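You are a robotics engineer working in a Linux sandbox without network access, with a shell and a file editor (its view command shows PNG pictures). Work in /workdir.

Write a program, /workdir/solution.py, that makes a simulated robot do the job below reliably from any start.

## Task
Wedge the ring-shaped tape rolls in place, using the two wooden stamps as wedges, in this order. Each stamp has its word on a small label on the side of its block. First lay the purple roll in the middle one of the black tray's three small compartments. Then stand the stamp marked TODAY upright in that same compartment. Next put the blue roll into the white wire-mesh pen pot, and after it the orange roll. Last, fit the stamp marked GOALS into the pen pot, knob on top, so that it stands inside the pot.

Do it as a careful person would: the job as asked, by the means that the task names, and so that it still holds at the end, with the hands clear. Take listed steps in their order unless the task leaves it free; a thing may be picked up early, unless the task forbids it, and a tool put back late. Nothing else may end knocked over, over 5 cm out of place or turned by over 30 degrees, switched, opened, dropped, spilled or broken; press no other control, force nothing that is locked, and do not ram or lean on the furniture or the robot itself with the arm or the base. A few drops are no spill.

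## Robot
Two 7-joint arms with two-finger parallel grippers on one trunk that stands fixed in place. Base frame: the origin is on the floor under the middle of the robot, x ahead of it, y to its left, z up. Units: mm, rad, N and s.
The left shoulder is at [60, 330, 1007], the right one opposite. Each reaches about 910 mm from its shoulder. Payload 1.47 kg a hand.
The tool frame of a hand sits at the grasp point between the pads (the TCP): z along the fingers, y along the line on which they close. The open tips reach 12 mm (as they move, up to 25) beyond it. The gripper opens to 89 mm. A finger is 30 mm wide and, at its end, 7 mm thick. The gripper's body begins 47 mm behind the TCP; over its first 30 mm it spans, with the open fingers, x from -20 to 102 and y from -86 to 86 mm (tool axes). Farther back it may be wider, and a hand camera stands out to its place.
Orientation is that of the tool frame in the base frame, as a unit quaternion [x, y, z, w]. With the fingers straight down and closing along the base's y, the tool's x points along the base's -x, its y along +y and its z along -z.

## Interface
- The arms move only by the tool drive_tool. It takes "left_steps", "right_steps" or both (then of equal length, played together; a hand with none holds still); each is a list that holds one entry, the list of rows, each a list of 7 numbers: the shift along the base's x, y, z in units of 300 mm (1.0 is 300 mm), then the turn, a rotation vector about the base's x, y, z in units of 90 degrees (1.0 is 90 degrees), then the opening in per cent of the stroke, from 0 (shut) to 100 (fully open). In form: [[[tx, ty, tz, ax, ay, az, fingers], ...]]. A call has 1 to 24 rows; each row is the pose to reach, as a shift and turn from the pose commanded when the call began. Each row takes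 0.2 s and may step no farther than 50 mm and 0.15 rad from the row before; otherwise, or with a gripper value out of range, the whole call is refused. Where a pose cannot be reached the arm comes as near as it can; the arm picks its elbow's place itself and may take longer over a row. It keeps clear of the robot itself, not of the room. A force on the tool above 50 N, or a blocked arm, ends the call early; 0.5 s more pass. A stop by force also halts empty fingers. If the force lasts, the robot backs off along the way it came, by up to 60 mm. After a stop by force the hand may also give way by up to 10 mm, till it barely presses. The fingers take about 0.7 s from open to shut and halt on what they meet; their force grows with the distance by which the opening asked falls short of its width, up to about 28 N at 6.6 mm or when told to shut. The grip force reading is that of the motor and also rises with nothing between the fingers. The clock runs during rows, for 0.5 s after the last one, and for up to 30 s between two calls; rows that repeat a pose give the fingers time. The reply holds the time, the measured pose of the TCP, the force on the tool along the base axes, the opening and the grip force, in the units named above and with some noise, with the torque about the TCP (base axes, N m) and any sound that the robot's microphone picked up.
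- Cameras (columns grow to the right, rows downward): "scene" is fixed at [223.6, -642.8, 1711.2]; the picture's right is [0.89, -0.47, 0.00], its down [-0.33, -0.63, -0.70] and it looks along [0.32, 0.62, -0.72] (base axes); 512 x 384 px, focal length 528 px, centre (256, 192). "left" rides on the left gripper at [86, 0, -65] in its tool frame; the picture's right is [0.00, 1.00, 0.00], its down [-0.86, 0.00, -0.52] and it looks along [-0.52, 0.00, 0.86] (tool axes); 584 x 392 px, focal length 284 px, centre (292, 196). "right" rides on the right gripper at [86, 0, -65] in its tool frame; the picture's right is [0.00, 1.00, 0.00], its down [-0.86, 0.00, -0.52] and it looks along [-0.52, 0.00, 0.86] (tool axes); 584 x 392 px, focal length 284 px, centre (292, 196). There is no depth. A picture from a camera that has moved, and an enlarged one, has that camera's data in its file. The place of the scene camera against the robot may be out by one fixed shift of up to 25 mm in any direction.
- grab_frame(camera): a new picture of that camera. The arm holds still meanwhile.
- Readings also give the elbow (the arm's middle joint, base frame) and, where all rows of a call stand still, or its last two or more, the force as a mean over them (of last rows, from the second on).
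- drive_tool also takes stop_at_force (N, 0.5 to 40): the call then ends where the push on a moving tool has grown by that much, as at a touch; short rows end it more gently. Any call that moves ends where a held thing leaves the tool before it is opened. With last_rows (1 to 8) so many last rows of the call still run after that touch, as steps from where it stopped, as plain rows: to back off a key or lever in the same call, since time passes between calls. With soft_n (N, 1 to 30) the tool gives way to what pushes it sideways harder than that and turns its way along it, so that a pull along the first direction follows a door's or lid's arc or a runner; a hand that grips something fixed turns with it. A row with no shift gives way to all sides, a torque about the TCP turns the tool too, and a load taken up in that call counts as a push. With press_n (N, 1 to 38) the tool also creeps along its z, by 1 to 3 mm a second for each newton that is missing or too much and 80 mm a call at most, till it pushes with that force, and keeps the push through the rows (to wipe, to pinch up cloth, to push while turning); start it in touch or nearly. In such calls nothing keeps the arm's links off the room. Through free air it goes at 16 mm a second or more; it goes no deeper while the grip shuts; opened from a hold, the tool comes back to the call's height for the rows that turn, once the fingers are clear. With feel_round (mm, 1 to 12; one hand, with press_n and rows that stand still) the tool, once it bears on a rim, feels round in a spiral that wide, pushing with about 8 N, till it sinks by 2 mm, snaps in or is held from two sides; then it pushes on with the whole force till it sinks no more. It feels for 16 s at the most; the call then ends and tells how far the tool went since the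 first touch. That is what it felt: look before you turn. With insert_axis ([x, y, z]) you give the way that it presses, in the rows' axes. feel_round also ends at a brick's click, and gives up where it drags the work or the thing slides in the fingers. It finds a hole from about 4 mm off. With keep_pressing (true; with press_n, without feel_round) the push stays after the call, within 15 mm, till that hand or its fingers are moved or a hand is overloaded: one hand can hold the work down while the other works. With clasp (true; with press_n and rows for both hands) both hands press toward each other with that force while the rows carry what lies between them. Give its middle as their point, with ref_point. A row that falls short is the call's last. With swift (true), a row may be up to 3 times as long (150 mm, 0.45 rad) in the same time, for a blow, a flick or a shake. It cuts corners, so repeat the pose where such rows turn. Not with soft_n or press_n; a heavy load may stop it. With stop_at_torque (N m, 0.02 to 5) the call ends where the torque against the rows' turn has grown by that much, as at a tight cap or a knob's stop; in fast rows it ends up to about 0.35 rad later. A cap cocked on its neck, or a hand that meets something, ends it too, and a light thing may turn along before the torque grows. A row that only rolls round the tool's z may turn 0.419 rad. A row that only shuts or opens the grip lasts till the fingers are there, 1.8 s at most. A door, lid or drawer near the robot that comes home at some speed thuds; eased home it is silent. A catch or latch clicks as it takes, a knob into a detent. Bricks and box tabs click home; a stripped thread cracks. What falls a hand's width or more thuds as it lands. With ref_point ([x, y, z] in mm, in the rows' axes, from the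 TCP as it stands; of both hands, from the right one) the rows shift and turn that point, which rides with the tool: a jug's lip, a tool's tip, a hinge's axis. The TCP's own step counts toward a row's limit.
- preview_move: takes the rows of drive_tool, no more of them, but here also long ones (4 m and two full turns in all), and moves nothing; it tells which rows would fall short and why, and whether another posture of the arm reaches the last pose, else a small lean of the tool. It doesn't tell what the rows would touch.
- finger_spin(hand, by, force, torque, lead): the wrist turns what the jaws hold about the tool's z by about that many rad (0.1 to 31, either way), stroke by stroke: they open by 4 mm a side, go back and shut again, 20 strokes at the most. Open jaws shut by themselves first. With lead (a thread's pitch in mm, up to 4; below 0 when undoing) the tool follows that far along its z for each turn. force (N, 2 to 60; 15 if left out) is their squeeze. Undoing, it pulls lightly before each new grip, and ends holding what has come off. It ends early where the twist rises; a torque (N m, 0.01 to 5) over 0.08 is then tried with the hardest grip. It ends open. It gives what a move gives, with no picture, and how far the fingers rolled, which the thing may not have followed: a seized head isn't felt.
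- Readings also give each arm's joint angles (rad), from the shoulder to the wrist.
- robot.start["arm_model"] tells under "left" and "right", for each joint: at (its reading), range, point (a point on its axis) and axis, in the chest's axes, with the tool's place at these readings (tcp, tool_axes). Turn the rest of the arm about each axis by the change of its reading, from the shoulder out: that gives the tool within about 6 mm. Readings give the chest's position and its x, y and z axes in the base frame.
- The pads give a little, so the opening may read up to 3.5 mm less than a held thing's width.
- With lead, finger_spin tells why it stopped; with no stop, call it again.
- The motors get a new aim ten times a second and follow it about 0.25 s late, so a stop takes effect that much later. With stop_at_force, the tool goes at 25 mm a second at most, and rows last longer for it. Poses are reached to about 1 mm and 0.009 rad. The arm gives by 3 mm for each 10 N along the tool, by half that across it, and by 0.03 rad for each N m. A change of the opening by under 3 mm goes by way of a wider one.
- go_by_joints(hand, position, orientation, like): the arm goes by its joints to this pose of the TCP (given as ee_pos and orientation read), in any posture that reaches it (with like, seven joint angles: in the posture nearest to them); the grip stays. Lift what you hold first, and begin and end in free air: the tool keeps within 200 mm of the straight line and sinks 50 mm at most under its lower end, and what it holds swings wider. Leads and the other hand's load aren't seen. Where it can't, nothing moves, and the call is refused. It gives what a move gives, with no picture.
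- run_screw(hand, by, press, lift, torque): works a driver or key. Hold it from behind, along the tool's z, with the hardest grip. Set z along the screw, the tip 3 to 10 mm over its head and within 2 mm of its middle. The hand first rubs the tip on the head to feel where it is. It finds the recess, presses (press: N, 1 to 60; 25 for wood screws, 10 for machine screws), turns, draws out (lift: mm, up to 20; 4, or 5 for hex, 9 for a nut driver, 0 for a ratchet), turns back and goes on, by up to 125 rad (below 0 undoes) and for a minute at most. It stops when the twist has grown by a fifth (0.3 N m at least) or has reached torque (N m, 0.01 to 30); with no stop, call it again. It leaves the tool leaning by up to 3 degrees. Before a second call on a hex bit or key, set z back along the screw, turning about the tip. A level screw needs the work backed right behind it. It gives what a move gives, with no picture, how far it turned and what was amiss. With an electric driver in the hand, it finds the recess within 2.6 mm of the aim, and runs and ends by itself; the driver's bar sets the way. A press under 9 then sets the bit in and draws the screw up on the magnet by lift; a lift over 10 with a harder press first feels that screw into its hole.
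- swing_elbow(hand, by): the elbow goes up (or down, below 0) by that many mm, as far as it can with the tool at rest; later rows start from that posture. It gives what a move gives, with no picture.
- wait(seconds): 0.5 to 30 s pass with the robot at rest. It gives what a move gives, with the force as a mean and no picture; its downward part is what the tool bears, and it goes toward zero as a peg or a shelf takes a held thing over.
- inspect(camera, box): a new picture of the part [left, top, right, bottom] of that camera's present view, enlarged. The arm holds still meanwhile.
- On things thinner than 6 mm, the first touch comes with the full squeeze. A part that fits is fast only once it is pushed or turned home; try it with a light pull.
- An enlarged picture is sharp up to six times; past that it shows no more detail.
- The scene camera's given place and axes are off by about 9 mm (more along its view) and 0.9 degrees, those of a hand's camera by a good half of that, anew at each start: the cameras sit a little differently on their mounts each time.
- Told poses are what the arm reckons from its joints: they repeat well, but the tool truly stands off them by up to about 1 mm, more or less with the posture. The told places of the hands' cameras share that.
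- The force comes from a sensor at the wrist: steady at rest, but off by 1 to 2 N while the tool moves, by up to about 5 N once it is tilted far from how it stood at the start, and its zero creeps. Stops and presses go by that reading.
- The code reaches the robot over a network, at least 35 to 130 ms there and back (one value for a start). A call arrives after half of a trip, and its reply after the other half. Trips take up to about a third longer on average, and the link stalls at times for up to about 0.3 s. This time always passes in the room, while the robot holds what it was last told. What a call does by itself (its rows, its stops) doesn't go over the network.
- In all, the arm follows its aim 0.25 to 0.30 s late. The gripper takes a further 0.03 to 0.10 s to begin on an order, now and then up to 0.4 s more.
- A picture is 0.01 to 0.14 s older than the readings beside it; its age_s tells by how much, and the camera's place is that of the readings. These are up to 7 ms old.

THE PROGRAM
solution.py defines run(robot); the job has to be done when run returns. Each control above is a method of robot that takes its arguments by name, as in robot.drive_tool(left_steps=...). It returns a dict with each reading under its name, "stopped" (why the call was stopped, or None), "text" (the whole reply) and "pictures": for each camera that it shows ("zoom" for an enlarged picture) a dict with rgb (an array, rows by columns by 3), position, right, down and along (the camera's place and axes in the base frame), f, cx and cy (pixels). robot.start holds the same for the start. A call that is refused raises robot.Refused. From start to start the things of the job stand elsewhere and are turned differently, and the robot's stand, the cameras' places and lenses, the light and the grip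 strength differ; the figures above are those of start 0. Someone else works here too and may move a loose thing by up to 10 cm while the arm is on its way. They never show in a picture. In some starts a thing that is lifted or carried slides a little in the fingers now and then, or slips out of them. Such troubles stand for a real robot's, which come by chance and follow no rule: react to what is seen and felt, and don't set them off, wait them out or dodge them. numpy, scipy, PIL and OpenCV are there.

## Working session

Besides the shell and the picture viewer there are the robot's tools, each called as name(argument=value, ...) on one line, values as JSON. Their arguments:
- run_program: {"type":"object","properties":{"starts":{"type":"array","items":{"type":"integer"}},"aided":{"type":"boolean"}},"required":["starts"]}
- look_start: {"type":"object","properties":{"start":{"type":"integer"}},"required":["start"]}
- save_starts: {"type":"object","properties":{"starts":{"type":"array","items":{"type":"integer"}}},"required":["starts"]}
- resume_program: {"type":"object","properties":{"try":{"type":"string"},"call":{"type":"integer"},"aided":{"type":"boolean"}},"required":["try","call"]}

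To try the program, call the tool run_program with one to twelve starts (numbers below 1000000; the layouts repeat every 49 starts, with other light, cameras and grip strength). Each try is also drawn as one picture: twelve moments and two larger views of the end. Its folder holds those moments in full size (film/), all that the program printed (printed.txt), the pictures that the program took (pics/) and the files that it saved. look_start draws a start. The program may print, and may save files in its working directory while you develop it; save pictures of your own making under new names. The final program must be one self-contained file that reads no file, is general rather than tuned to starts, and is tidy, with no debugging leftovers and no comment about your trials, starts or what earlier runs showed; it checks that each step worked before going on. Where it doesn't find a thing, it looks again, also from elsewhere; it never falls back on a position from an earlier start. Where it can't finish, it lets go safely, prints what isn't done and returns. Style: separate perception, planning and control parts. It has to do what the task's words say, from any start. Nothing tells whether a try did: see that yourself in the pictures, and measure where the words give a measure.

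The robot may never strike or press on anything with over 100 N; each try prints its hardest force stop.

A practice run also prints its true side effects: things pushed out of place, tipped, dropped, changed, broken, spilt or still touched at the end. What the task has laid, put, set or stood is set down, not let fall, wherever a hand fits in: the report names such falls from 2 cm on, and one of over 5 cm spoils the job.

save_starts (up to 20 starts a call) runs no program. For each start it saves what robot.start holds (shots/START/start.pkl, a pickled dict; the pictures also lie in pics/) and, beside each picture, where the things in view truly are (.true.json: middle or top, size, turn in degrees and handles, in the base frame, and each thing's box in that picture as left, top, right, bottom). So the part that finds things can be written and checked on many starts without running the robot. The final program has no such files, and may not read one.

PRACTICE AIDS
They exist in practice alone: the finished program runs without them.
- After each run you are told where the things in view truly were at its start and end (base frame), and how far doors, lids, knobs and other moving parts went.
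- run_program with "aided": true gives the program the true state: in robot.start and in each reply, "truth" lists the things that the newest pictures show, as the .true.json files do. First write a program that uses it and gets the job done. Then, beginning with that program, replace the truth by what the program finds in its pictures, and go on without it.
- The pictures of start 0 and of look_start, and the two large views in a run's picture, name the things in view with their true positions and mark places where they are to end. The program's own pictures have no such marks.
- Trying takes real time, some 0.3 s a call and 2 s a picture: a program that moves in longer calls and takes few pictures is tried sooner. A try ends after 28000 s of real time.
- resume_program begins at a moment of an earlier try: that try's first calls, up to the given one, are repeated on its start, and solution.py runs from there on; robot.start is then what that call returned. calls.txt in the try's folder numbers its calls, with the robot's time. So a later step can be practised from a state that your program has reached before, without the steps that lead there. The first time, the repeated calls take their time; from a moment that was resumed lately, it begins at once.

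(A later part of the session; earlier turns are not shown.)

View /workdir/tmp/v.png

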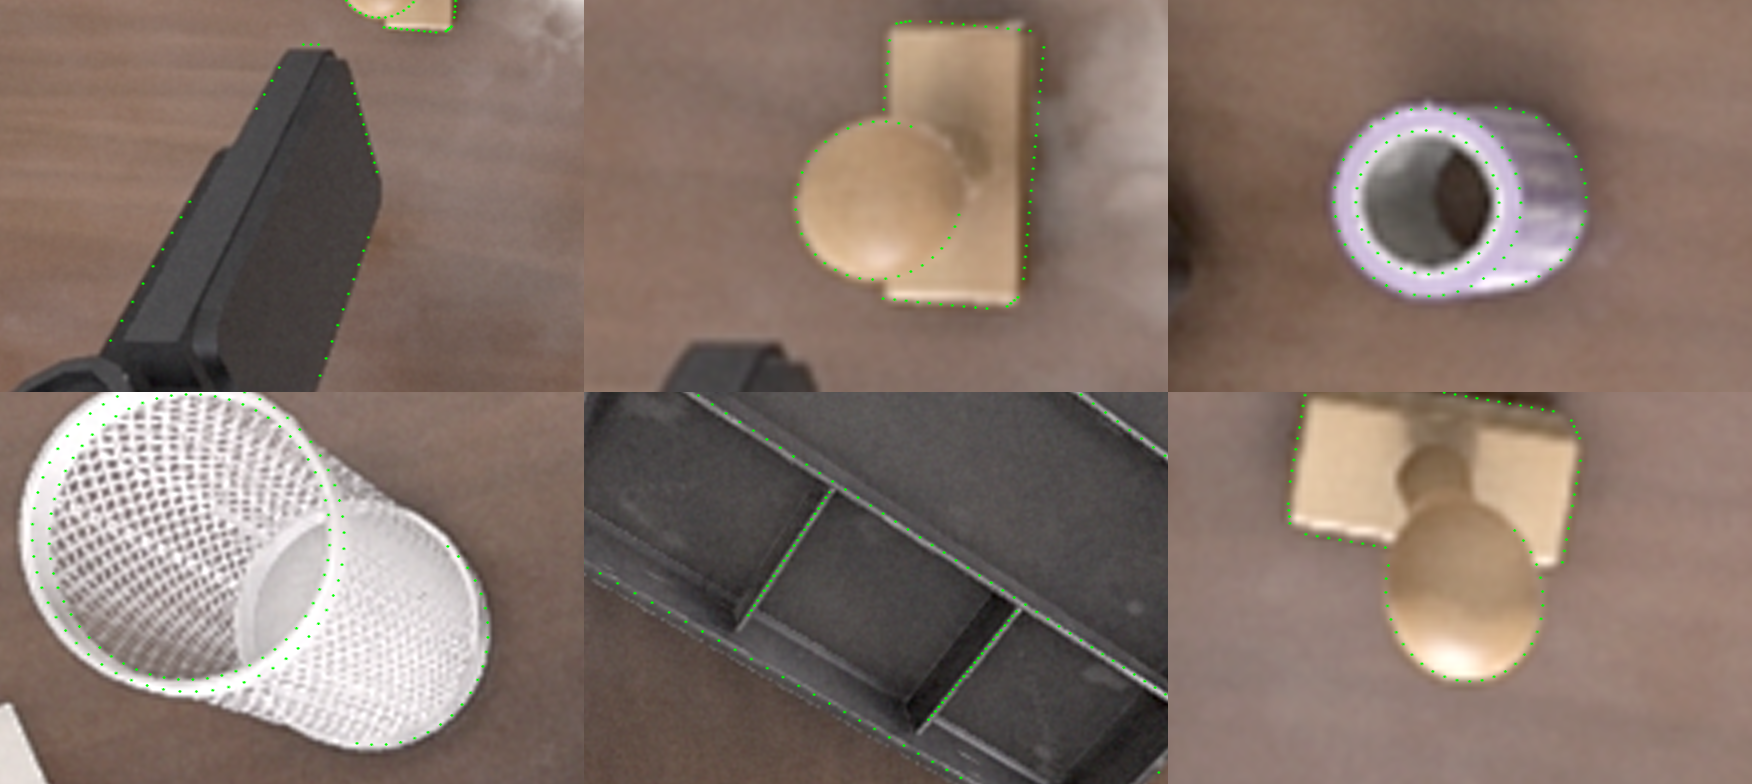

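```bash
cd /workdir; ls; ls dev tmp runs; cat dev/p0_head.py; cat dev/p1_view.py
```

```text
dev
pics
runs
shots
solution.py
start0
tmp
dev:
data.py
p0_head.py
p1_view.py
p2_shapes.py
p3_fit.py
x1.py
x2.py
x3.py
x4.py
x5.py
xlib.py

runs:
003_start1
004_start20
005_start20
006_start20
006_start9
007_start0
007_start11
007_start13
007_start25
007_start28
007_start3
007_start31
007_start35
007_start36
007_start39
007_start4
007_start6

tmp:
_all.py
log.py
m0.png
m12.png
m24.png
m36.png
mont.py
mount0.pkl
mount11.pkl
mount13.pkl
mount25.pkl
mount28.pkl
mount3.pkl
mount31.pkl
mount35.pkl
mount36.pkl
mount39.pkl
mount4.pkl
mount6.pkl
sheet.py
t1.py
t2.py
t3.py
truth.py
v.png
v1.png
"""Wedge three tape rolls in place with two stamps.

The program has three parts: perception (cameras, models of the things and their
fitting), planning (reach, clearance, grasps, viewpoints) and control (motions,
skills and the job).  Lengths are in mm; a pose is a 4 x 4 matrix in the base frame.
"""
import itertools
from dataclasses import dataclass, field

import cv2
import numpy as np
from scipy import ndimage
from scipy.optimize import least_squares
from scipy.spatial.transform import Rotation

# ======================================================================================
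# Shapes and poses
# ======================================================================================

HANDS = ("left", "right")
UP = np.array([0.0, 0.0, 1.0])
DESK_HEIGHT = 750.0                                  # usual height; it is measured anyway
DESK_AREA = ((180.0, -820.0), (1080.0, 760.0))       # the part of the room that is searched

CAMERA_PLACE = np.array([86.0, 0.0, -65.0])          # hand camera in the tool frame
CAMERA_AXES = np.array([[0.0, -0.8565, -0.5162], [1.0, 0.0, 0.0], [0.0, -0.5162, 0.8565]])
FULL_OPENING = 88.9


def pose(position=(0.0, 0.0, 0.0), rotation=None):
    result = np.eye(4)
    result[:3, 3] = position
    if rotation is not None:
        result[:3, :3] = rotation
    return result


def turn(rotation_vector):
    """Rotation matrix of a rotation vector (rad)."""
    return cv2.Rodrigues(np.asarray(rotation_vector, float))[0]


def turn_between(first, second):
    """Rotation vector that takes the first pose's axes to the second's."""
    return Rotation.from_matrix(second[:3, :3] @ first[:3, :3].T).as_rotvec()


def yawed(degrees):
    return turn(UP * np.radians(degrees))


def hand_axes(yaw, lean):
    """Tool axes with the camera's side toward yaw and the fingers leaning that way (degrees)."""
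    return yawed(yaw) @ turn([0.0, -np.radians(lean), 0.0]) @ np.diag([1.0, -1.0, -1.0])


def inverse(frame):
    return pose(-frame[:3, :3].T @ frame[:3, 3], frame[:3, :3].T)


def apply(frame, points):
    return np.asarray(points, float) @ frame[:3, :3].T + frame[:3, 3]


def shifted(frame, shift):
    return pose(frame[:3, 3] + shift, frame[:3, :3])


def unit(vectors):
    return vectors / np.maximum(np.linalg.norm(vectors, axis=-1, keepdims=True), 1e-9)


def heading(vector):
    return float(np.degrees(np.arctan2(vector[1], vector[0])))


def wrapped(degrees, period=360.0):
    return (degrees + period / 2) % period - period / 2


def tilt(frame):
    """Angle in degrees between a pose's z axis and the vertical."""
    return float(np.degrees(np.arccos(np.clip(frame[2, 2], -1.0, 1.0))))


def distance(first, second):
    """Level distance between two poses."""
    return float(np.linalg.norm(first[:2, 3] - second[:2, 3]))


def circle(radius, height, count):
    angles = np.linspace(0.0, 2 * np.pi, count, endpoint=False)
    return np.stack([radius * np.cos(angles), radius * np.sin(angles), np.full(count, height)], 1)


def box_corners(low, high):
    return np.array(list(itertools.product(*zip(low, high))), float)


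def fingertip(opening):
    """How far the tips reach beyond the TCP: the fingers swing forward as they close."""
    return np.sqrt(55.0 ** 2 - (opening / 2 - 9.0) ** 2) - 29.9


def finger_boxes(opening):
    """Plate, backing, knuckle and links of both fingers as (low, high) in the tool frame."""
    tip, pad = fingertip(opening), opening / 2
    parts = ((15.0, 0.0, 7.5, 0.0, 46.0), (8.5, 7.5, 13.5, 12.0, 40.0), (13.0, 2.0, 20.0, 38.0, 56.0),
             (13.0, 0.0, 33.0, 52.0, 70.0), (8.0, 20.0, 46.0, 66.0, 100.0))
    return [((-half, min(side * (pad + near), side * (pad + far)), tip - back),
             (half, max(side * (pad + near), side * (pad + far)), tip - front))
            for side in (-1, 1) for half, near, far, front, back in parts]


# ======================================================================================
# Perception: pictures and cameras
# ======================================================================================

class View:
    """One picture with its camera's pose, corrected by the measured error of the mount."""

    def __init__(self, picture, mount=None, tool=None, opening=FULL_OPENING):
        self.rgb = np.ascontiguousarray(picture["rgb"], np.uint8)
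        axes = np.stack([picture["right"], picture["down"], picture["along"]], 1)
        self.told = pose(picture["position"], Rotation.from_matrix(axes).as_matrix())
        self.focal = float(picture["f"])
        self.centre = np.array([picture["cx"], picture["cy"]], float) - 0.5
        self.tool, self.opening = tool, opening
        self.size = np.array(self.rgb.shape[1::-1])
        self.colour = cv2.GaussianBlur(np.log(self.rgb.astype(np.float32) + 12.0), (0, 0), 0.7)
        self.set_mount(np.eye(4) if mount is None else mount, margin=14.0 if mount is None else 2.0)

    def set_mount(self, mount, margin=2.0):
        self.camera = self.told @ mount
        self.eye = self.camera[:3, 3]
        self.clear = np.ones(self.rgb.shape[:2], np.uint8)
        if self.tool is not None:
            for low, high in finger_boxes(self.opening):
                self.hide(apply(self.tool, box_corners(np.subtract(low, margin / 2), np.add(high, margin / 2))))

    def hide(self, points):
        """Mark the convex body spanned by these points as blocking the view."""
        self.clear[self.outline_mask(points) > 0] = 0

    def outline_mask(self, points):
        mask = np.zeros(self.clear.shape, np.uint8)
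        pixels = self.project(points)
        pixels = pixels[np.abs(pixels).max(1) < 2e4]
        if len(pixels) > 2:
            cv2.fillConvexPoly(mask, cv2.convexHull(np.round(pixels).astype(np.int32)), 1)
        return mask

    def project(self, points):
        local = (np.asarray(points, float) - self.eye) @ self.camera[:3, :3]
        depth = local[..., 2:]
        return np.where(depth > 5.0, self.centre + self.focal * local[..., :2] / np.maximum(depth, 5.0), -1e5)

    def local_rays(self, pixels):
        flat = (np.asarray(pixels, float) - self.centre) / self.focal
        return unit(np.concatenate([flat, np.ones(flat.shape[:-1] + (1,))], -1))

    def on_level(self, pixels, height):
        """Where the rays through these pixels meet a level plane."""
        rays = self.local_rays(pixels) @ self.camera[:3, :3].T
        return self.eye + rays * (height - self.eye[2]) / np.minimum(rays[..., 2:], -1e-3)

    def sample(self, image, pixels, interpolation=cv2.INTER_LINEAR):
        """Values of an image at any array of pixels; zero outside the picture."""
        flat = pixels.reshape(-1, 2).astype(np.float32)
        padded = np.zeros((-(-max(len(flat), 1) // 1024) * 1024, 2), np.float32)
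        padded[:len(flat)] = flat
        values = cv2.remap(image, padded.reshape(-1, 1024, 2), None, interpolation)
        return values.reshape(len(padded), -1)[:len(flat)].reshape(pixels.shape[:-1] + image.shape[2:])

    def unblocked(self, pixels):
        inside = ((pixels >= 1) & (pixels <= self.size - 2)).all(-1)
        return inside & (self.sample(self.clear, pixels, cv2.INTER_NEAREST) > 0)

    def sees(self, points):
        return self.unblocked(self.project(points))

    def pixel_size(self, point):
        """Width in mm of one pixel at this point."""
        return max(float((point - self.eye) @ self.camera[:3, 2]), 5.0) / self.focal

    def plan_view(self, grid, height):
        """Log colours on a level plane as seen from straight above, and where they are known."""
        pixels = self.project(grid.points(height))
        return self.sample(self.colour, pixels), self.unblocked(pixels)


class Grid:
    """Square cells over a level rectangle; rows run along x and columns along y."""

    def __init__(self, low, high, cell):
        self.low, self.cell = np.array(low, float), cell
        self.shape = tuple(np.ceil((np.array(high) - self.low) / cell).astype(int) + 1)

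    def place(self, index):
        return self.low + np.asarray(index) * self.cell

    def index(self, points):
        cells = np.round((np.asarray(points)[..., :2] - self.low) / self.cell).astype(int)
        return np.clip(cells[..., 0], 0, self.shape[0] - 1), np.clip(cells[..., 1], 0, self.shape[1] - 1)

    def points(self, height):
        places = self.place(np.moveaxis(np.indices(self.shape), 0, -1))
        return np.dstack([places, np.full(self.shape, height)])
```

```bash
cd /workdir; cat dev/p2_shapes.py; cat dev/p3_fit.py
```

```text
# ======================================================================================
# Perception: models of the things
# ======================================================================================
# A model lists its edges as rows of (point, tangent, cue), in its own frame with the origin
# at the middle of its underside.  A signed cue is measured along (line of sight x tangent).

ANY_STEP, BRIGHT_LINE, DARK_INSIDE, GREY_INSIDE = range(4)


def edge_rows(points, tangents, cue=ANY_STEP):
    return np.column_stack([points, np.broadcast_to(tangents, points.shape), np.full(len(points), cue)])


def line_edge(start, end, spacing, cue=ANY_STEP):
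    start, end = np.array(start, float), np.array(end, float)
    count = max(2, int(np.linalg.norm(end - start) / spacing))
    return edge_rows(start + np.outer((np.arange(count) + 0.5) / count, end - start), unit(end - start), cue)


def circle_edge(radius, height, count, cue=ANY_STEP):
    points = circle(radius, height, count)
    return edge_rows(points, unit(np.cross(UP, points)), cue)


def facing(edges, eye):
    """Which points of an upright round wall are turned toward the eye."""
    return np.sum(edges[:, :2] * (eye[:2] - edges[:, :2]), 1) > 0


class Fingers:
    """The outline of both fingers, in the tool frame."""

    PLATE, BACKING, PAD, TIP = (15.0, 7.0), (8.5, 13.0), (14.0, 0.0, 1.0), 0.0

    def __init__(self, opening):
        tip, pad, rows = fingertip(opening) + self.TIP, opening / 2, []
        (plate_x, plate_y), (back_x, back_y), (pad_x, pad_y, pad_z) = self.PLATE, self.BACKING, self.PAD
        lines = (((back_x, back_y, -36), (back_x, back_y, -18)), ((plate_x, plate_y, -12), (plate_x, plate_y, -3)),
                 ((plate_x, plate_y - 1, 0), (plate_x, 3, 0)), ((10, pad_y, -pad_z), (-10, pad_y, -pad_z)),
                 ((-pad_x, pad_y, -7), (-pad_x, pad_y, -34)))
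        for side in (-1, 1):
            for ends in lines:
                start, end = (np.add(ends, [0, pad, tip]) * [1, side, 1])[::side]
                rows.append(line_edge(start, end, 1.0 if abs(start[1] - end[1]) > 0 else 2.0, DARK_INSIDE))
        self.rows = np.vstack(rows)

    def edges(self, eye):
        return self.rows


class Roll:
    """A tape roll on a white core."""

    RADIUS, CORE = 21.0, 16.1

    def __init__(self, height):
        self.height = height
        self.width = 2 * self.RADIUS
        self.middle = UP * height / 2
        self.solids = [np.vstack([circle(self.RADIUS, z, 24) for z in (0.0, height)])]
        self.level = height
        self.pattern = np.vstack([circle_edge(self.RADIUS, height, 64), circle_edge(self.CORE, height, 64)])

    def edges(self, eye):
        near, far = (self.height, 0.0) if eye[2] > self.height / 2 else (0.0, self.height)
        foot = circle_edge(self.RADIUS, far, 40)
        return np.vstack([circle_edge(self.RADIUS, near, 40), circle_edge(self.CORE, near, 32), foot[facing(foot, eye)]])


class Pot:
    """The wire-mesh pen pot."""

    RADIUS, INNER, HEIGHT, FLOOR = 40.0, 36.5, 98.0, 4.0
    RIM, RIM_HEIGHT, RIM_HALF_WIDTH, RIM_HALF_HEIGHT, FOOT = 38.5, 96.0, 1.5, 2.0, 38.5

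    def __init__(self):
        self.middle = UP * self.HEIGHT / 2
        self.solids = [np.vstack([circle(self.RADIUS, z, 32) for z in (0.0, self.HEIGHT)])]
        self.level = self.RIM_HEIGHT
        self.pattern = np.vstack([circle_edge(self.RIM + side, self.level, 96) for side in (-1.5, 1.5)])

    def edges(self, eye):
        rim, foot = circle_edge(self.RIM, self.RIM_HEIGHT, 60), circle_edge(self.FOOT, 0.5, 48)
        half = np.array([self.RIM_HALF_WIDTH, self.RIM_HALF_WIDTH, self.RIM_HALF_HEIGHT])
        across = unit(np.cross(rim[:, :3] - eye, rim[:, 3:6]) * half) * half
        return np.vstack([edge_rows(rim[:, :3] + side * across, rim[:, 3:6]) for side in (-1, 1)]
                         + [foot[facing(foot, eye)]])


class Tray:
    """The tray: two long compartments and, along its -y side, three small ones."""

    HALF_LENGTH, HALF_WIDTH, HEIGHT, FLOOR, LIP = 150.0, 120.0, 35.0, 4.0, 33.5
    LONG_WALL, CROSS_WALL, WALL_HEIGHT = 38.5, 47.0, 30.0
    CELL = np.array([0.0, -73.0, FLOOR])             # middle of the middle small compartment

    def __init__(self):
        x, y, z = self.HALF_LENGTH, self.HALF_WIDTH, self.LIP
        sides = (((14 - x, -y), (x - 14, -y)), ((x, 14 - y), (x, y - 14)),
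                 ((x - 14, y), (14 - x, y)), ((-x, y - 14), (-x, 14 - y)))
        self.walls = ([((14 - x, side * self.LONG_WALL), (x - 14, side * self.LONG_WALL)) for side in (-1, 1)]
                      + [((side * self.CROSS_WALL, -self.LONG_WALL - 3), (side * self.CROSS_WALL, 14 - y))
                         for side in (-1, 1)])
        self.rows = np.vstack([line_edge((*a, z), (*b, z), 8.0, GREY_INSIDE) for a, b in sides]
                              + [line_edge((*a, self.WALL_HEIGHT), (*b, self.WALL_HEIGHT), spacing, BRIGHT_LINE)
                                 for (a, b), spacing in zip(self.walls, (6.0, 6.0, 2.5, 2.5))])
        self.middle = UP * self.HEIGHT / 2
        self.solids = [box_corners((-x, -y, 0.0), (x, y, self.HEIGHT))]
        self.level, self.pattern = (z + self.WALL_HEIGHT) / 2, self.rows

    def edges(self, eye):
        return self.rows


class Stamp:
    """A wooden stamp: a block with a pear-shaped knob."""

    HALF = np.array([31.0, 15.5])
    FOOT, SHOULDER, HEIGHT = 3.0, 20.0, 78.0         # the block lies between foot and shoulder
    KNOB, KNOB_RADIUS = 62.5, 15.5
    NECK, NECK_RADIUS = 36.0, 7.5

    def __init__(self):
        self.height = self.HEIGHT
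        self.width = 2 * self.KNOB_RADIUS
        self.middle = UP * self.KNOB
        heights = np.linspace(self.SHOULDER, self.KNOB, 9)
        radii = np.interp(heights, (self.SHOULDER, self.NECK, self.KNOB), (8.5, self.NECK_RADIUS, self.KNOB_RADIUS))
        self.balls = np.column_stack([heights, radii])
        head = [circle(self.KNOB_RADIUS * np.cos(a), self.KNOB + self.KNOB_RADIUS * np.sin(a), 16)
                for a in np.radians((-30, 0, 30, 55, 80))]
        self.solids = [box_corners((*-self.HALF, 0.0), (*self.HALF, self.SHOULDER)),
                       np.vstack(head + [circle(self.NECK_RADIUS, self.NECK, 16)]),
                       np.vstack([circle(8.5, z, 16) for z in (self.SHOULDER, self.NECK)])]
        self.level = self.KNOB
        self.pattern = circle_edge(self.KNOB_RADIUS + 0.5, self.KNOB, 64)

    def edges(self, eye):
        block = self.block_edges(eye)
        sight = unit(eye - block[:, :3])
        to_ball = np.outer(self.balls[:, 0], UP) - block[:, None, :3]
        along = np.maximum(np.einsum("nbi,ni->nb", to_ball, sight), 0.0)
        gap = np.linalg.norm(to_ball - along[..., None] * sight[:, None], axis=2)
        return np.vstack([block[(gap > self.balls[:, 1] + 1.0).all(1)], self.knob_edge(eye)])

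    def block_edges(self, eye):
        """The block's edges that part a face turned to the eye from one turned away."""
        low, high = np.array([*-self.HALF, self.FOOT]), np.array([*self.HALF, self.SHOULDER])
        bounds, seen, rows = (low, high), (eye < low, eye > high), []
        for axis, first, second in itertools.product(range(3), (0, 1), (0, 1)):
            i, j = (axis + 1) % 3, (axis + 2) % 3
            if seen[first][i] != seen[second][j]:
                start, end = low + 2.5, high - 2.5
                start[i] = end[i] = bounds[first][i] + (0.3 - 0.6 * first)
                start[j] = end[j] = bounds[second][j] + (0.3 - 0.6 * second)
                rows.append(line_edge(start, end, 2.5))
        return np.vstack(rows) if rows else np.zeros((0, 7))

    def knob_edge(self, eye):
        """The outline of the knob's round head."""
        to_eye = eye - self.middle
        ratio, sight = self.KNOB_RADIUS / np.linalg.norm(to_eye), unit(to_eye)
        first = unit(np.cross(sight, np.eye(3)[np.argmin(np.abs(sight))]))
        around = circle(1.0, 0.0, 40) @ np.array([first, np.cross(sight, first), sight])
        normals = around * np.sqrt(max(1 - ratio ** 2, 0.0)) + sight * ratio
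        rows = edge_rows(self.middle + self.KNOB_RADIUS * normals, np.cross(sight, around))
        return rows[normals[:, 2] > -0.25]


@dataclass
class Thing:
    name: str
    shape: object
    pose: np.ndarray
    support: float = 0.0                             # share of its edges that the last fit found

    @property
    def middle(self):
        return apply(self.pose, self.shape.middle)

    def solids(self):
        return [apply(self.pose, solid) for solid in self.shape.solids]


# ======================================================================================
# Perception: fitting models to the edges in pictures
# ======================================================================================

CHANNELS = np.array([[0.33, 0.34, 0.33], [1.3, -1.3, 0.0], [0.0, 1.3, -1.3]], np.float32)   # brightness, two hues
EDGE_STRENGTH = 0.035                                # change of log colour per pixel that counts as an edge

# How far a pose may stray from its first guess: shift in mm, then turn in rad, along the base axes.
STANDING = np.array([30.0, 30.0, 0.01, 1e-4, 1e-4, 0.5])
FLAT = np.array([30.0, 30.0, 10.0, 0.05, 0.05, 0.5])
FREE = np.array([10.0, 10.0, 10.0, 0.3, 0.3, 0.3])
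MOUNT_SPREAD = np.array([4.0, 4.0, 4.0, 0.01, 0.01, 0.01])


class EdgeSearch:
    """The strength of a picture's edges along short lines across a model's edges."""

    STEP = 0.5

    def __init__(self, view, shape, frame, reach):
        rows = shape.edges(apply(inverse(frame), view.eye))
        points, tangents = apply(frame, rows[:, :3]), rows[:, 3:6] @ frame[:3, :3].T
        pixels = view.project(points)
        along = unit(view.project(points + tangents) - pixels)
        across = along[:, ::-1] * [-1.0, 1.0]
        if isinstance(shape, Fingers):
            keep = ((pixels > 4) & (pixels < view.size - 5)).all(1)
        else:
            keep = view.unblocked(pixels + 2 * across) & view.unblocked(pixels - 2 * across)
        self.share = float(keep.mean()) if len(keep) else 0.0
        self.points, pixels, along, across = points[keep], pixels[keep], along[keep], across[keep]
        local = (self.points - view.eye) @ view.camera[:3, :3]
        slope = np.column_stack([across, -np.sum(across * local[:, :2], 1) / local[:, 2]])
        self.gradient = (slope * view.focal / local[:, 2:]) @ view.camera[:3, :3].T      # pixels per mm
        self.reach = np.clip(reach * np.linalg.norm(self.gradient, axis=1), 1.5, 30.0)
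        count = int((self.reach.max(initial=0.0) + 1.0) / self.STEP)
        self.offsets = np.arange(-count, count + 1) * self.STEP
        self.strength = self.measure(view, pixels, along, across, rows[keep, 6])

    def measure(self, view, pixels, along, across, cues):
        offsets = np.arange(-(len(self.offsets) // 2) - 4, len(self.offsets) // 2 + 5) * self.STEP
        lines = pixels[:, None] + offsets[:, None] * across[:, None]
        colours = np.mean([view.sample(view.colour, lines + side * along[:, None]) for side in (-1.2, 0.0, 1.2)], 0)
        colours = colours @ CHANNELS.T
        step = (colours[:, 5:-3] - colours[:, 3:-5]) / (2 * self.STEP)
        any_step = np.linalg.norm(step, axis=2)
        line = (colours[:, 4:-4, 0] - (colours[:, 8:, 0] + colours[:, :-8, 0]) / 2) / 2
        warmer = step[..., 1] + step[..., 2]
        by_cue = np.stack([any_step, line, step[..., 0], np.where(warmer > 0, np.minimum(any_step, 2 * warmer), 0.0)])
        inside = ((lines[:, 4:-4] > 2) & (lines[:, 4:-4] < view.size - 3)).all(-1)
        return np.maximum(by_cue[cues.astype(int), np.arange(len(cues))], 0.0) * inside

    def nearest_edges(self):
        """For each point, the offset in pixels of the edge that suits it best, and a weight of 0 to 1."""
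        before, middle, after = self.strength[:, :-2], self.strength[:, 1:-1], self.strength[:, 2:]
        offsets = self.offsets[1:-1]
        peaks = (middle >= before) & (middle > after) & (np.abs(offsets) <= self.reach[:, None])
        merit = peaks * middle / (middle + 3 * EDGE_STRENGTH) * np.exp(-(offsets / self.reach[:, None]) ** 2)
        best = np.arange(len(merit)), merit.argmax(1) if merit.size else np.zeros(0, int)
        bend = np.maximum(2 * middle[best] - before[best] - after[best], 1e-9)
        offset = offsets[best[1]] + self.STEP * np.clip((after[best] - before[best]) / (2 * bend), -0.5, 0.5)
        strength = middle[best] * peaks[best]
        return offset, strength ** 2 / (strength ** 2 + EDGE_STRENGTH ** 2)

    def equations(self, pivot):
        """Weighted rows and right sides for a small motion of the model about the pivot."""
        offset, weight = self.nearest_edges()
        weight = np.sqrt(weight / (1 + (offset / (0.4 * self.reach)) ** 2))
        rows = np.hstack([self.gradient, np.cross(self.points - pivot, self.gradient)])
        return rows * weight[:, None], offset * weight


def moved(frame, twist):
    return pose(frame[:3, 3] + twist[:3], turn(twist[3:]) @ frame[:3, :3])


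def twist_between(first, second):
    return np.r_[second[:3, 3] - first[:3, 3], turn_between(first, second)]


def edge_support(shape, frame, views):
    """Share of the model's visible edge points that lie on an edge, and the largest share that is visible."""
    found, visible = [np.zeros(0)], 0.0
    for view in views:
        search = EdgeSearch(view, shape, frame, 0.9)
        found.append(search.nearest_edges()[1])
        visible = max(visible, search.share)
    found = np.concatenate(found)
    return float(found.sum() / max(len(found), 20)), visible


def fit_pose(shape, guess, views, spread=STANDING, reaches=(4.0, 4.0, 2.5, 1.5, 1.0, 1.0)):
    """The pose near the guess at which the model's edges lie on those of the pictures."""
    frame = guess
    for reach in reaches:
        rows, sides = [np.diag(1 / spread)], [twist_between(frame, guess) / spread]
        for view in views:
            row, side = EdgeSearch(view, shape, frame, reach).equations(frame[:3, 3])
            rows.append(row)
            sides.append(side)
        frame = moved(frame, np.linalg.lstsq(np.vstack(rows), np.concatenate(sides), rcond=None)[0])
    return frame


def calibrate(views, things, reaches, mounts):
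    """Fit the mounts of both hand cameras and the standing things together; the fingers serve as gauges.

    views maps each hand to its pictures.  The things' poses and the mounts are updated in place.
    """
    count = 6 * (len(HANDS) + len(things))
    guesses = [thing.pose for thing in things]
    for reach in reaches:
        spread = np.concatenate([MOUNT_SPREAD] * len(HANDS) + [STANDING] * len(things))
        strayed = ([twist_between(mounts[hand], np.eye(4)) for hand in HANDS]
                   + [twist_between(thing.pose, guess) for thing, guess in zip(things, guesses)])
        normal, side = np.diag(1 / spread ** 2), np.concatenate(strayed) / spread ** 2
        for h, hand in enumerate(HANDS):
            for view in views[hand]:
                models = [(Fingers(view.opening), view.tool)] + [(thing.shape, thing.pose) for thing in things]
                for k, (shape, frame) in enumerate(models):
                    search = EdgeSearch(view, shape, frame, reach)
                    own, offsets = search.equations(frame[:3, 3])
                    rows = np.zeros((len(offsets), count))
                    rows[:, 6 * h:6 * h + 6] = -search.equations(view.eye)[0] @ np.kron(np.eye(2), view.told[:3, :3])
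                    if k:
                        rows[:, 6 * (len(HANDS) + k - 1):6 * (len(HANDS) + k)] = own
                    normal += rows.T @ rows
                    side += rows.T @ offsets
        twists = np.linalg.solve(normal, side).reshape(-1, 6)
        for hand, twist in zip(HANDS, twists):
            mounts[hand] = moved(mounts[hand], twist)
            for view in views[hand]:
                view.set_mount(mounts[hand])
        for thing, twist in zip(things, twists[len(HANDS):]):
            thing.pose = moved(thing.pose, twist)
```

```bash
cd /workdir; cat dev/data.py; cat tmp/truth.py; cat tmp/t3.py; cat dev/xlib.py
```

```text
import pickle,glob,sys,time,os
sys.path.insert(0,'/workdir/tmp')
import truth as _t, sheet as _s
sheet=_s.sheet
def load_parts(g,parts=None):
    src=''.join(open(p).read() for p in sorted(glob.glob('/workdir/dev/p[0-9]*.py')))
    open('/workdir/tmp/_all.py','w').write(src)
    exec(compile(src,'/workdir/tmp/_all.py','exec'),g)
load_parts(globals())
SV=[0,3,4,6,11,13,25,28,31,35,36,39]
def tool_of(o,h): return pose(o[h+'_ee_pos'],Rotation.from_quat(o[h+'_orientation']).as_matrix())
def survey_views(s,calib=False):
    S=pickle.load(open(f'/workdir/runs/007_start{s}/shots.pkl','rb'))
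    V={h:[View(S[f'{h}{i}']['pictures'][h],None,tool_of(S[f'{h}{i}pose'],h)) for i in range(6)] for h in HANDS}
    if calib:
        f=f'/workdir/tmp/mount{s}.pkl'
        if not os.path.exists(f): pickle.dump({h:calibrate_mount(V[h]) for h in HANDS},open(f,'wb'))
        M=pickle.load(open(f,'rb'))
        for h in HANDS:
            for v in V[h]: v.set_mount(M[h][0])
    return V,_t.truth(s)
def show(ims,names=None,cols=3,W=584,H=392): sheet(ims,names or ['']*len(ims),'/workdir/tmp/v.png',cols,W,H)
def unlog(c): return np.clip(np.exp(c)-12,0,255).astype(np.uint8)
np.set_printoptions(precision=2,suppress=True,linewidth=170)
def true_things(T):
    c=T['cell']; R=yawed(c['yaw']); L=[Thing('tray',Tray(),pose(np.array(c['top'])-R@Tray.CELL,R))]
    for n,hh in(('purple',20),('blue',15),('orange',10)): L.append(Thing(n,Roll(hh),pose([*T[n]['centre'][:2],750])))
    L.append(Thing('pot',Pot(),pose([*T['pot']['centre'][:2],750])))
    for t in T['stamps']: L.append(Thing('stamp',Stamp(),pose([*t['centre'][:2],750],yawed(t['yaw']))))
    return L
def draw(view,models,k=1,crop=None,gamma=0.7):
    im=(255*(view.rgb/255.)**gamma).astype(np.uint8); im=cv2.resize(im,None,fx=k,fy=k,interpolation=cv2.INTER_CUBIC)
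    for shape,fr in models:
        r=shape.edges(apply(inverse(fr),view.eye)); p=view.project(apply(fr,r[:,:3])); ok=view.unblocked(p)
        for q,o in zip(p,ok):
            if abs(q).max()<3000: cv2.circle(im,tuple(np.round(((q+0.5)*k-0.5)*16).astype(int).tolist()),12,(0,255,0) if o or isinstance(shape,Fingers) else (255,0,0),-1,cv2.LINE_AA,4)
    if crop is not None:
        c=view.project(crop[0])*k; w,h=crop[1:]; x=int(np.clip(c[0]-w/2,0,max(0,im.shape[1]-w))); y=int(np.clip(c[1]-h/2,0,max(0,im.shape[0]-h))); im=im[y:y+h,x:x+w]
    return im
import json,pickle,numpy as np
def truth(s):
    T={}
    for c in ['scene','left','right']:
        for t in json.load(open(f'/workdir/shots/{s}/pics/000_{c}.true.json'))['things']:
            k=(t['name'],tuple(t.get('centre',t.get('top',[0]))))
            T.setdefault(k,t)
    o={'stamps':[],'other':[]}
    for t in T.values():
        n=t['name']
        if n=='washi tape roll': o[{20:'purple',15:'blue',10:'orange'}[int(t['size'][2])]]=t
        elif n=='rubber stamp': o['stamps'].append(t)
        elif n=='pen pot':
            if 'centre' in t: o['pot']=t
        elif n=='tray': o['cell']=t
        else: o['other'].append(t)
    return o
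if __name__=='__main__':
  L=np.array([60,330]);R=np.array([60,-330])
  for s in range(40):
    o=truth(s)
    def f(t):
        p=np.array(t.get('centre',t.get('top'))[:2]); return f"({p[0]:.0f},{p[1]:.0f}) L{np.linalg.norm(p-L):.0f} R{np.linalg.norm(p-R):.0f}"
    def g(t,S):
        p=np.array(t.get('centre',t.get('top'))[:2]); return f"{np.linalg.norm(p-S):.0f}"
    print(s,'cell',f(o['cell']),int(o['cell']['yaw']),'pot',f(o['pot']),'P',g(o['purple'],R),'B',g(o['blue'],L),'O',g(o['orange'],L),'S',[g(t,R) for t in o['stamps']],[t for t in o['other'] if 'drawer' not in t['name'] or 'size' not in t])
import sys; sys.path.insert(0,'/workdir/dev')
from data import *
for s in SV:
    V,T=survey_views(s); L=true_things(T); L0=[t.pose for t in L]; M={h:np.eye(4) for h in HANDS}; t=time.time()
    calibrate(V,L,(9,9,7,7,5,5,4,3,2,2,1.5,1,1,1),M)
    print(s,*[np.r_[M[h][:3,3],np.degrees(Rotation.from_matrix(M[h][:3,:3]).as_rotvec())] for h in HANDS],'%.1fs'%(time.time()-t))
    print('    ',*[(t.pose-p)[:2,3].round(1) for t,p in zip(L,L0)],np.array([edge_support(t.shape,t.pose,V['left']+V['right'])[0] for t in L]))
    pickle.dump({h:(M[h],) for h in HANDS},open(f'tmp/mount{s}.pkl','wb'))
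    if s==28:
        v=V['right'][0]; m=[(t.shape,t.pose) for t in L]
        show([draw(v,m+[(Fingers(88.9),v.tool)],3,(apply(v.tool,[0,-50,0]),584,392)),draw(v,m,6,(L[5].middle,584,392)),draw(v,m,6,(L[1].middle,584,392)),draw(V['left'][3],m,4,(L[4].middle,584,392)),draw(V['left'][4],m,3,(apply(L[0].pose,Tray.CELL),584,392)),draw(v,m,6,(L[6].middle,584,392))])
import numpy as np, pickle, time
from scipy.spatial.transform import Rotation as Rot
DOWN=np.array([[-1.,0,0],[0,1,0],[0,0,-1]])
def rz(a): return Rot.from_euler('z',a,degrees=True).as_matrix()
def ry(a): return Rot.from_euler('y',a,degrees=True).as_matrix()
def rx(a): return Rot.from_euler('x',a,degrees=True).as_matrix()
class X:
    def __init__(s,robot):
        s.r=robot; s.last=robot.start; s.n=0
        s.p={h:np.array(robot.start[h+'_ee_pos'],float) for h in('left','right')}
        s.R={h:Rot.from_quat(robot.start[h+'_orientation']).as_matrix() for h in('left','right')}
        s.g={'left':100,'right':100}; s.shots={}
    def move(s,h,p=None,R=None,g=None,step=40,hold=0,**kw):
        p=s.p[h] if p is None else np.array(p,float); R=s.R[h] if R is None else R
        g=s.g[h] if g is None else g
        d=p-s.p[h]; w=Rot.from_matrix(R@s.R[h].T).as_rotvec()
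        n=max(1,int(np.ceil(max(np.linalg.norm(d)/step,np.linalg.norm(w)/0.14))))
        done=0
        while done<n:
            k=min(n-done,24-hold)
            rows=[[*(d*i/n/300),*(w*i/n/(np.pi/2)),g] for i in range(1,k+1)]
            rows+=[rows[-1]]*hold
            t=time.time()
            o=s.r.drive_tool(**{h+'_steps':[[[float(x) for x in r] for r in rows]]},**kw); done+=k
            s.last=o
            if o['stopped']: break
        s.g[h]=g
        e=np.array(o[h+'_ee_pos'])
        print(h,'to',p.round(1),'got',e,'F',o[h+'_wrist_force'],'w',o[h+'_grip_width'],o[h+'_grip_force'],'stop',o['stopped'],'t',o['time_s'],'real %.1f'%(time.time()-t),list(o.get('pictures',{})))
        if o['stopped']:
            s.p[h]=e; s.R[h]=Rot.from_quat(o[h+'_orientation']).as_matrix()
        else: s.p[h]=p; s.R[h]=R
        return o
    def shot(s,name,cam,box=None):
        t=time.time()
        o=s.r.grab_frame(camera=cam) if box is None else s.r.inspect(camera=cam,box=[int(round(b)) for b in box])
        pic=o['pictures'][cam if box is None else 'zoom']
        print('shot',name,pic['rgb'].shape,'f',pic['f'],pic['cx'],pic['cy'],'real %.1f'%(time.time()-t),'t',o.get('time_s'))
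        s.shots[name]=o; return pic
    def zoom_on(s,name,cam,pic,P,half):
        u=proj(pic,P); H,W=pic['rgb'].shape[:2]
        hw,hh=half,half*H/W
        u=np.clip(u,[hw,hh],[W-hw,H-hh])
        return s.shot(name,cam,[u[0]-hw,u[1]-hh,u[0]+hw,u[1]+hh])
    def save(s): pickle.dump(s.shots,open('shots.pkl','wb'))
def proj(pic,P):
    d=np.array(P,float)-pic['position']; z=d@pic['along']
    return np.stack([pic['cx']+pic['f']*(d@pic['right'])/z,pic['cy']+pic['f']*(d@pic['down'])/z],-1)
def things(o):
    r={'stamps':[]}
    for t in o['truth']:
        n=t['name']
        if n=='washi tape roll' and 'centre' in t: r[{20:'purple',15:'blue',10:'orange'}[int(round(t['size'][2]))]]=t
        elif n=='rubber stamp': r['stamps'].append(t)
        elif n=='pen pot' and 'centre' in t: r['pot']=t
        elif n=='tray': r['cell']=t
    return r

class Kin:
    def __init__(s,start,h):
        m=start['arm_model'][h]; A=np.array(start['chest axes'],float).T; c=np.array(start['chest position'],float)
        s.at=np.array(m['at']); s.lim=np.array(m['range']); s.pt=np.array(m['point'])@A.T+c
        s.ax=np.array(m['axis'])@A.T; s.ax/=np.linalg.norm(s.ax,axis=1)[:,None]
        s.tcp=A@np.array(m['tcp'])+c; s.R0=A@np.array(m['tool_axes']).T; s.S=s.pt[0]
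    def fk(s,q):
        R=np.eye(3); t=np.zeros(3); P=[];A=[]
        for i in range(7):
            P.append(R@s.pt[i]+t); A.append(R@s.ax[i])
            r=Rot.from_rotvec(s.ax[i]*(q[i]-s.at[i])).as_matrix()
            t=t+R@(s.pt[i]-r@s.pt[i]); R=R@r
        return R@s.tcp+t,R@s.R0,np.array(P),np.array(A)
    def ik(s,p,R):
        az=np.arctan2(*(p-s.S)[[1,0]])
        q=np.array([az*s.ax[0][2],0.3,0,1.4,0,1.3,0.])
        for it in range(100):
            p1,R1,P,A=s.fk(q)
            e=np.r_[(p-p1)/300,Rot.from_matrix(R@R1.T).as_rotvec()]
            J=np.vstack([np.cross(A,p1-P).T/300,A.T]); J[:,2]=0
            d=J.T@np.linalg.solve(J@J.T+1e-4*np.eye(6),e); d*=min(1,0.3/max(abs(d).max(),1e-9))
            q=q+d; q[6]=(q[6]+np.pi)%(2*np.pi)-np.pi; q=np.clip(q,s.lim[:,0],s.lim[:,1])
            if abs(e).max()<1e-4: return q
        return None
def tool(yaw,tilt=0):
    """camera side toward yaw (deg); tilt leans the fingers toward that side"""
    return rz(yaw)@ry(-tilt)@np.diag([1.,-1,-1])
def sync(s,h,o):
    s.last=o; s.p[h]=np.array(o[h+'_ee_pos'],float); s.R[h]=Rot.from_quat(o[h+'_orientation']).as_matrix()
_mv=X.move
def mv(s,h,*a,**k):
    o=_mv(s,h,*a,**k); sync(s,h,o)
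    ex=[l for l in o['text'].split('\n') if not l.startswith(('time_s','left_','right_','chest','left joints','right joints'))]
    if ex: print('    >>',ex)
    return o
X.move=mv
def jump(s,h,p,R):
    p=np.array(p,float); q=Kin(s.r.start,h).ik(p,R); t=time.time()
    o=s.r.go_by_joints(hand=h,position=p.tolist(),orientation=Rot.from_matrix(R).as_quat().tolist(),**({} if q is None else {'like':q.tolist()}))
    sync(s,h,o); print(h,'jump',p.round(),s.p[h],None if q is None else q.round(2),o[h+'_joint angles'],o['stopped'],'t',o['time_s'],'real %.1f'%(time.time()-t)); return o
X.jump=jump
def tr(s,cam,name=None):
    s.n+=1; s.shot(name or f'n{s.n}',cam); o=s.shots[name or f'n{s.n}']; T=things(o); s.T.update({k:v for k,v in T.items() if k!='stamps'})
    for t in T['stamps']:
        i=int(np.argmin([np.linalg.norm(np.array(t['centre'])-u['centre']) for u in s.T['stamps']])) if not hasattr(s,'held') or s.held is None else None
        if i is not None: s.T['stamps'][i]=t
    print('   T',[(k,v['centre'],v['yaw'],v['tilt']) for k,v in T.items() if k not in('stamps','cell')],[(v['centre'],v['yaw'],v['tilt']) for v in T['stamps']],T.get('cell',{}).get('top'))
    return T
X.tr=tr
def wrap(a,c=0,per=180): return (a-c+per/2)%per-per/2+c
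pc=lambda w:w/0.889
def pick_roll(x,h,c,yaw,bite):
    T=x.T
    for k in range(2):
        P=np.array(T[c]['centre'])
        if k==0: x.jump(h,[P[0],P[1],930],tool(yaw))
        x.move(h,[P[0],P[1],850],tool(yaw),g=pc(62)); x.tr(h)
    P=np.array(T[c]['centre']); top=750+T[c]['size'][2]
    x.move(h,[P[0],P[1],top+40],tool(yaw)); x.move(h,[P[0],P[1],top+22-bite],tool(yaw),step=8,hold=1)
    x.move(h,g=0,hold=3)
    x.move(h,[P[0],P[1],910],tool(yaw),step=20); x.tr(h,c+'_held')
def pick_stamp(x,h,i,yaw):
    T=x.T
    P=np.array(T['stamps'][i]['centre']); x.jump(h,[P[0],P[1],950],tool(yaw)); x.move(h,[P[0],P[1],890],tool(yaw),g=pc(55)); x.tr(h)
    P=np.array(T['stamps'][i]['centre']); x.move(h,[P[0],P[1],890],tool(yaw))
    x.move(h,[P[0],P[1],824],tool(yaw),step=15,hold=1); x.move(h,g=0,hold=3)
    x.held=i; x.move(h,[P[0],P[1],950],tool(yaw),step=20); x.tr(h,f'stamp{i}_held')
def first_half(x):
    T=x.T
    C=np.array(T['cell']['top']); cy=wrap(T['cell']['yaw'],40); u=rz(cy)@[1,0,0]
    h='right'; pick_roll(x,h,'purple',cy,8)
    C=np.array(T['cell']['top']);Q=C+u*17
    x.move(h,[Q[0],Q[1],900],tool(cy)); x.move(h,[Q[0],Q[1],830],tool(cy))
    x.move(h,[Q[0],Q[1],780],tool(cy),step=5,stop_at_force=3)
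    x.move(h,g=pc(45),hold=3); x.move(h,x.p[h]+[0,0,70],step=15); x.tr(h,'purple_done'); x.move(h,x.p[h]+[0,0,80])
    sy=T['stamps'][0]['yaw']; y0=wrap(sy+90,0); pick_stamp(x,h,0,y0)
    C=np.array(T['cell']['top']);Q=C-u*23
    x.move(h,[Q[0],Q[1],950],tool(cy)); x.move(h,[Q[0],Q[1],875],tool(cy))
    x.move(h,[Q[0],Q[1],820],tool(cy),step=5,stop_at_force=3)
    x.move(h,g=pc(50),hold=3); x.move(h,x.p[h]+[0,0,70],step=15); x.held=None; x.tr(h,'stamp_done'); x.move(h,x.p[h]+[0,0,80])
    x.jump(h,[400,-400,1000],tool(0))
import builtins,io,sys
_buf=open('log.txt','w')
def print(*a,**k): builtins.print(*a,**k,file=_buf,flush=True)
```

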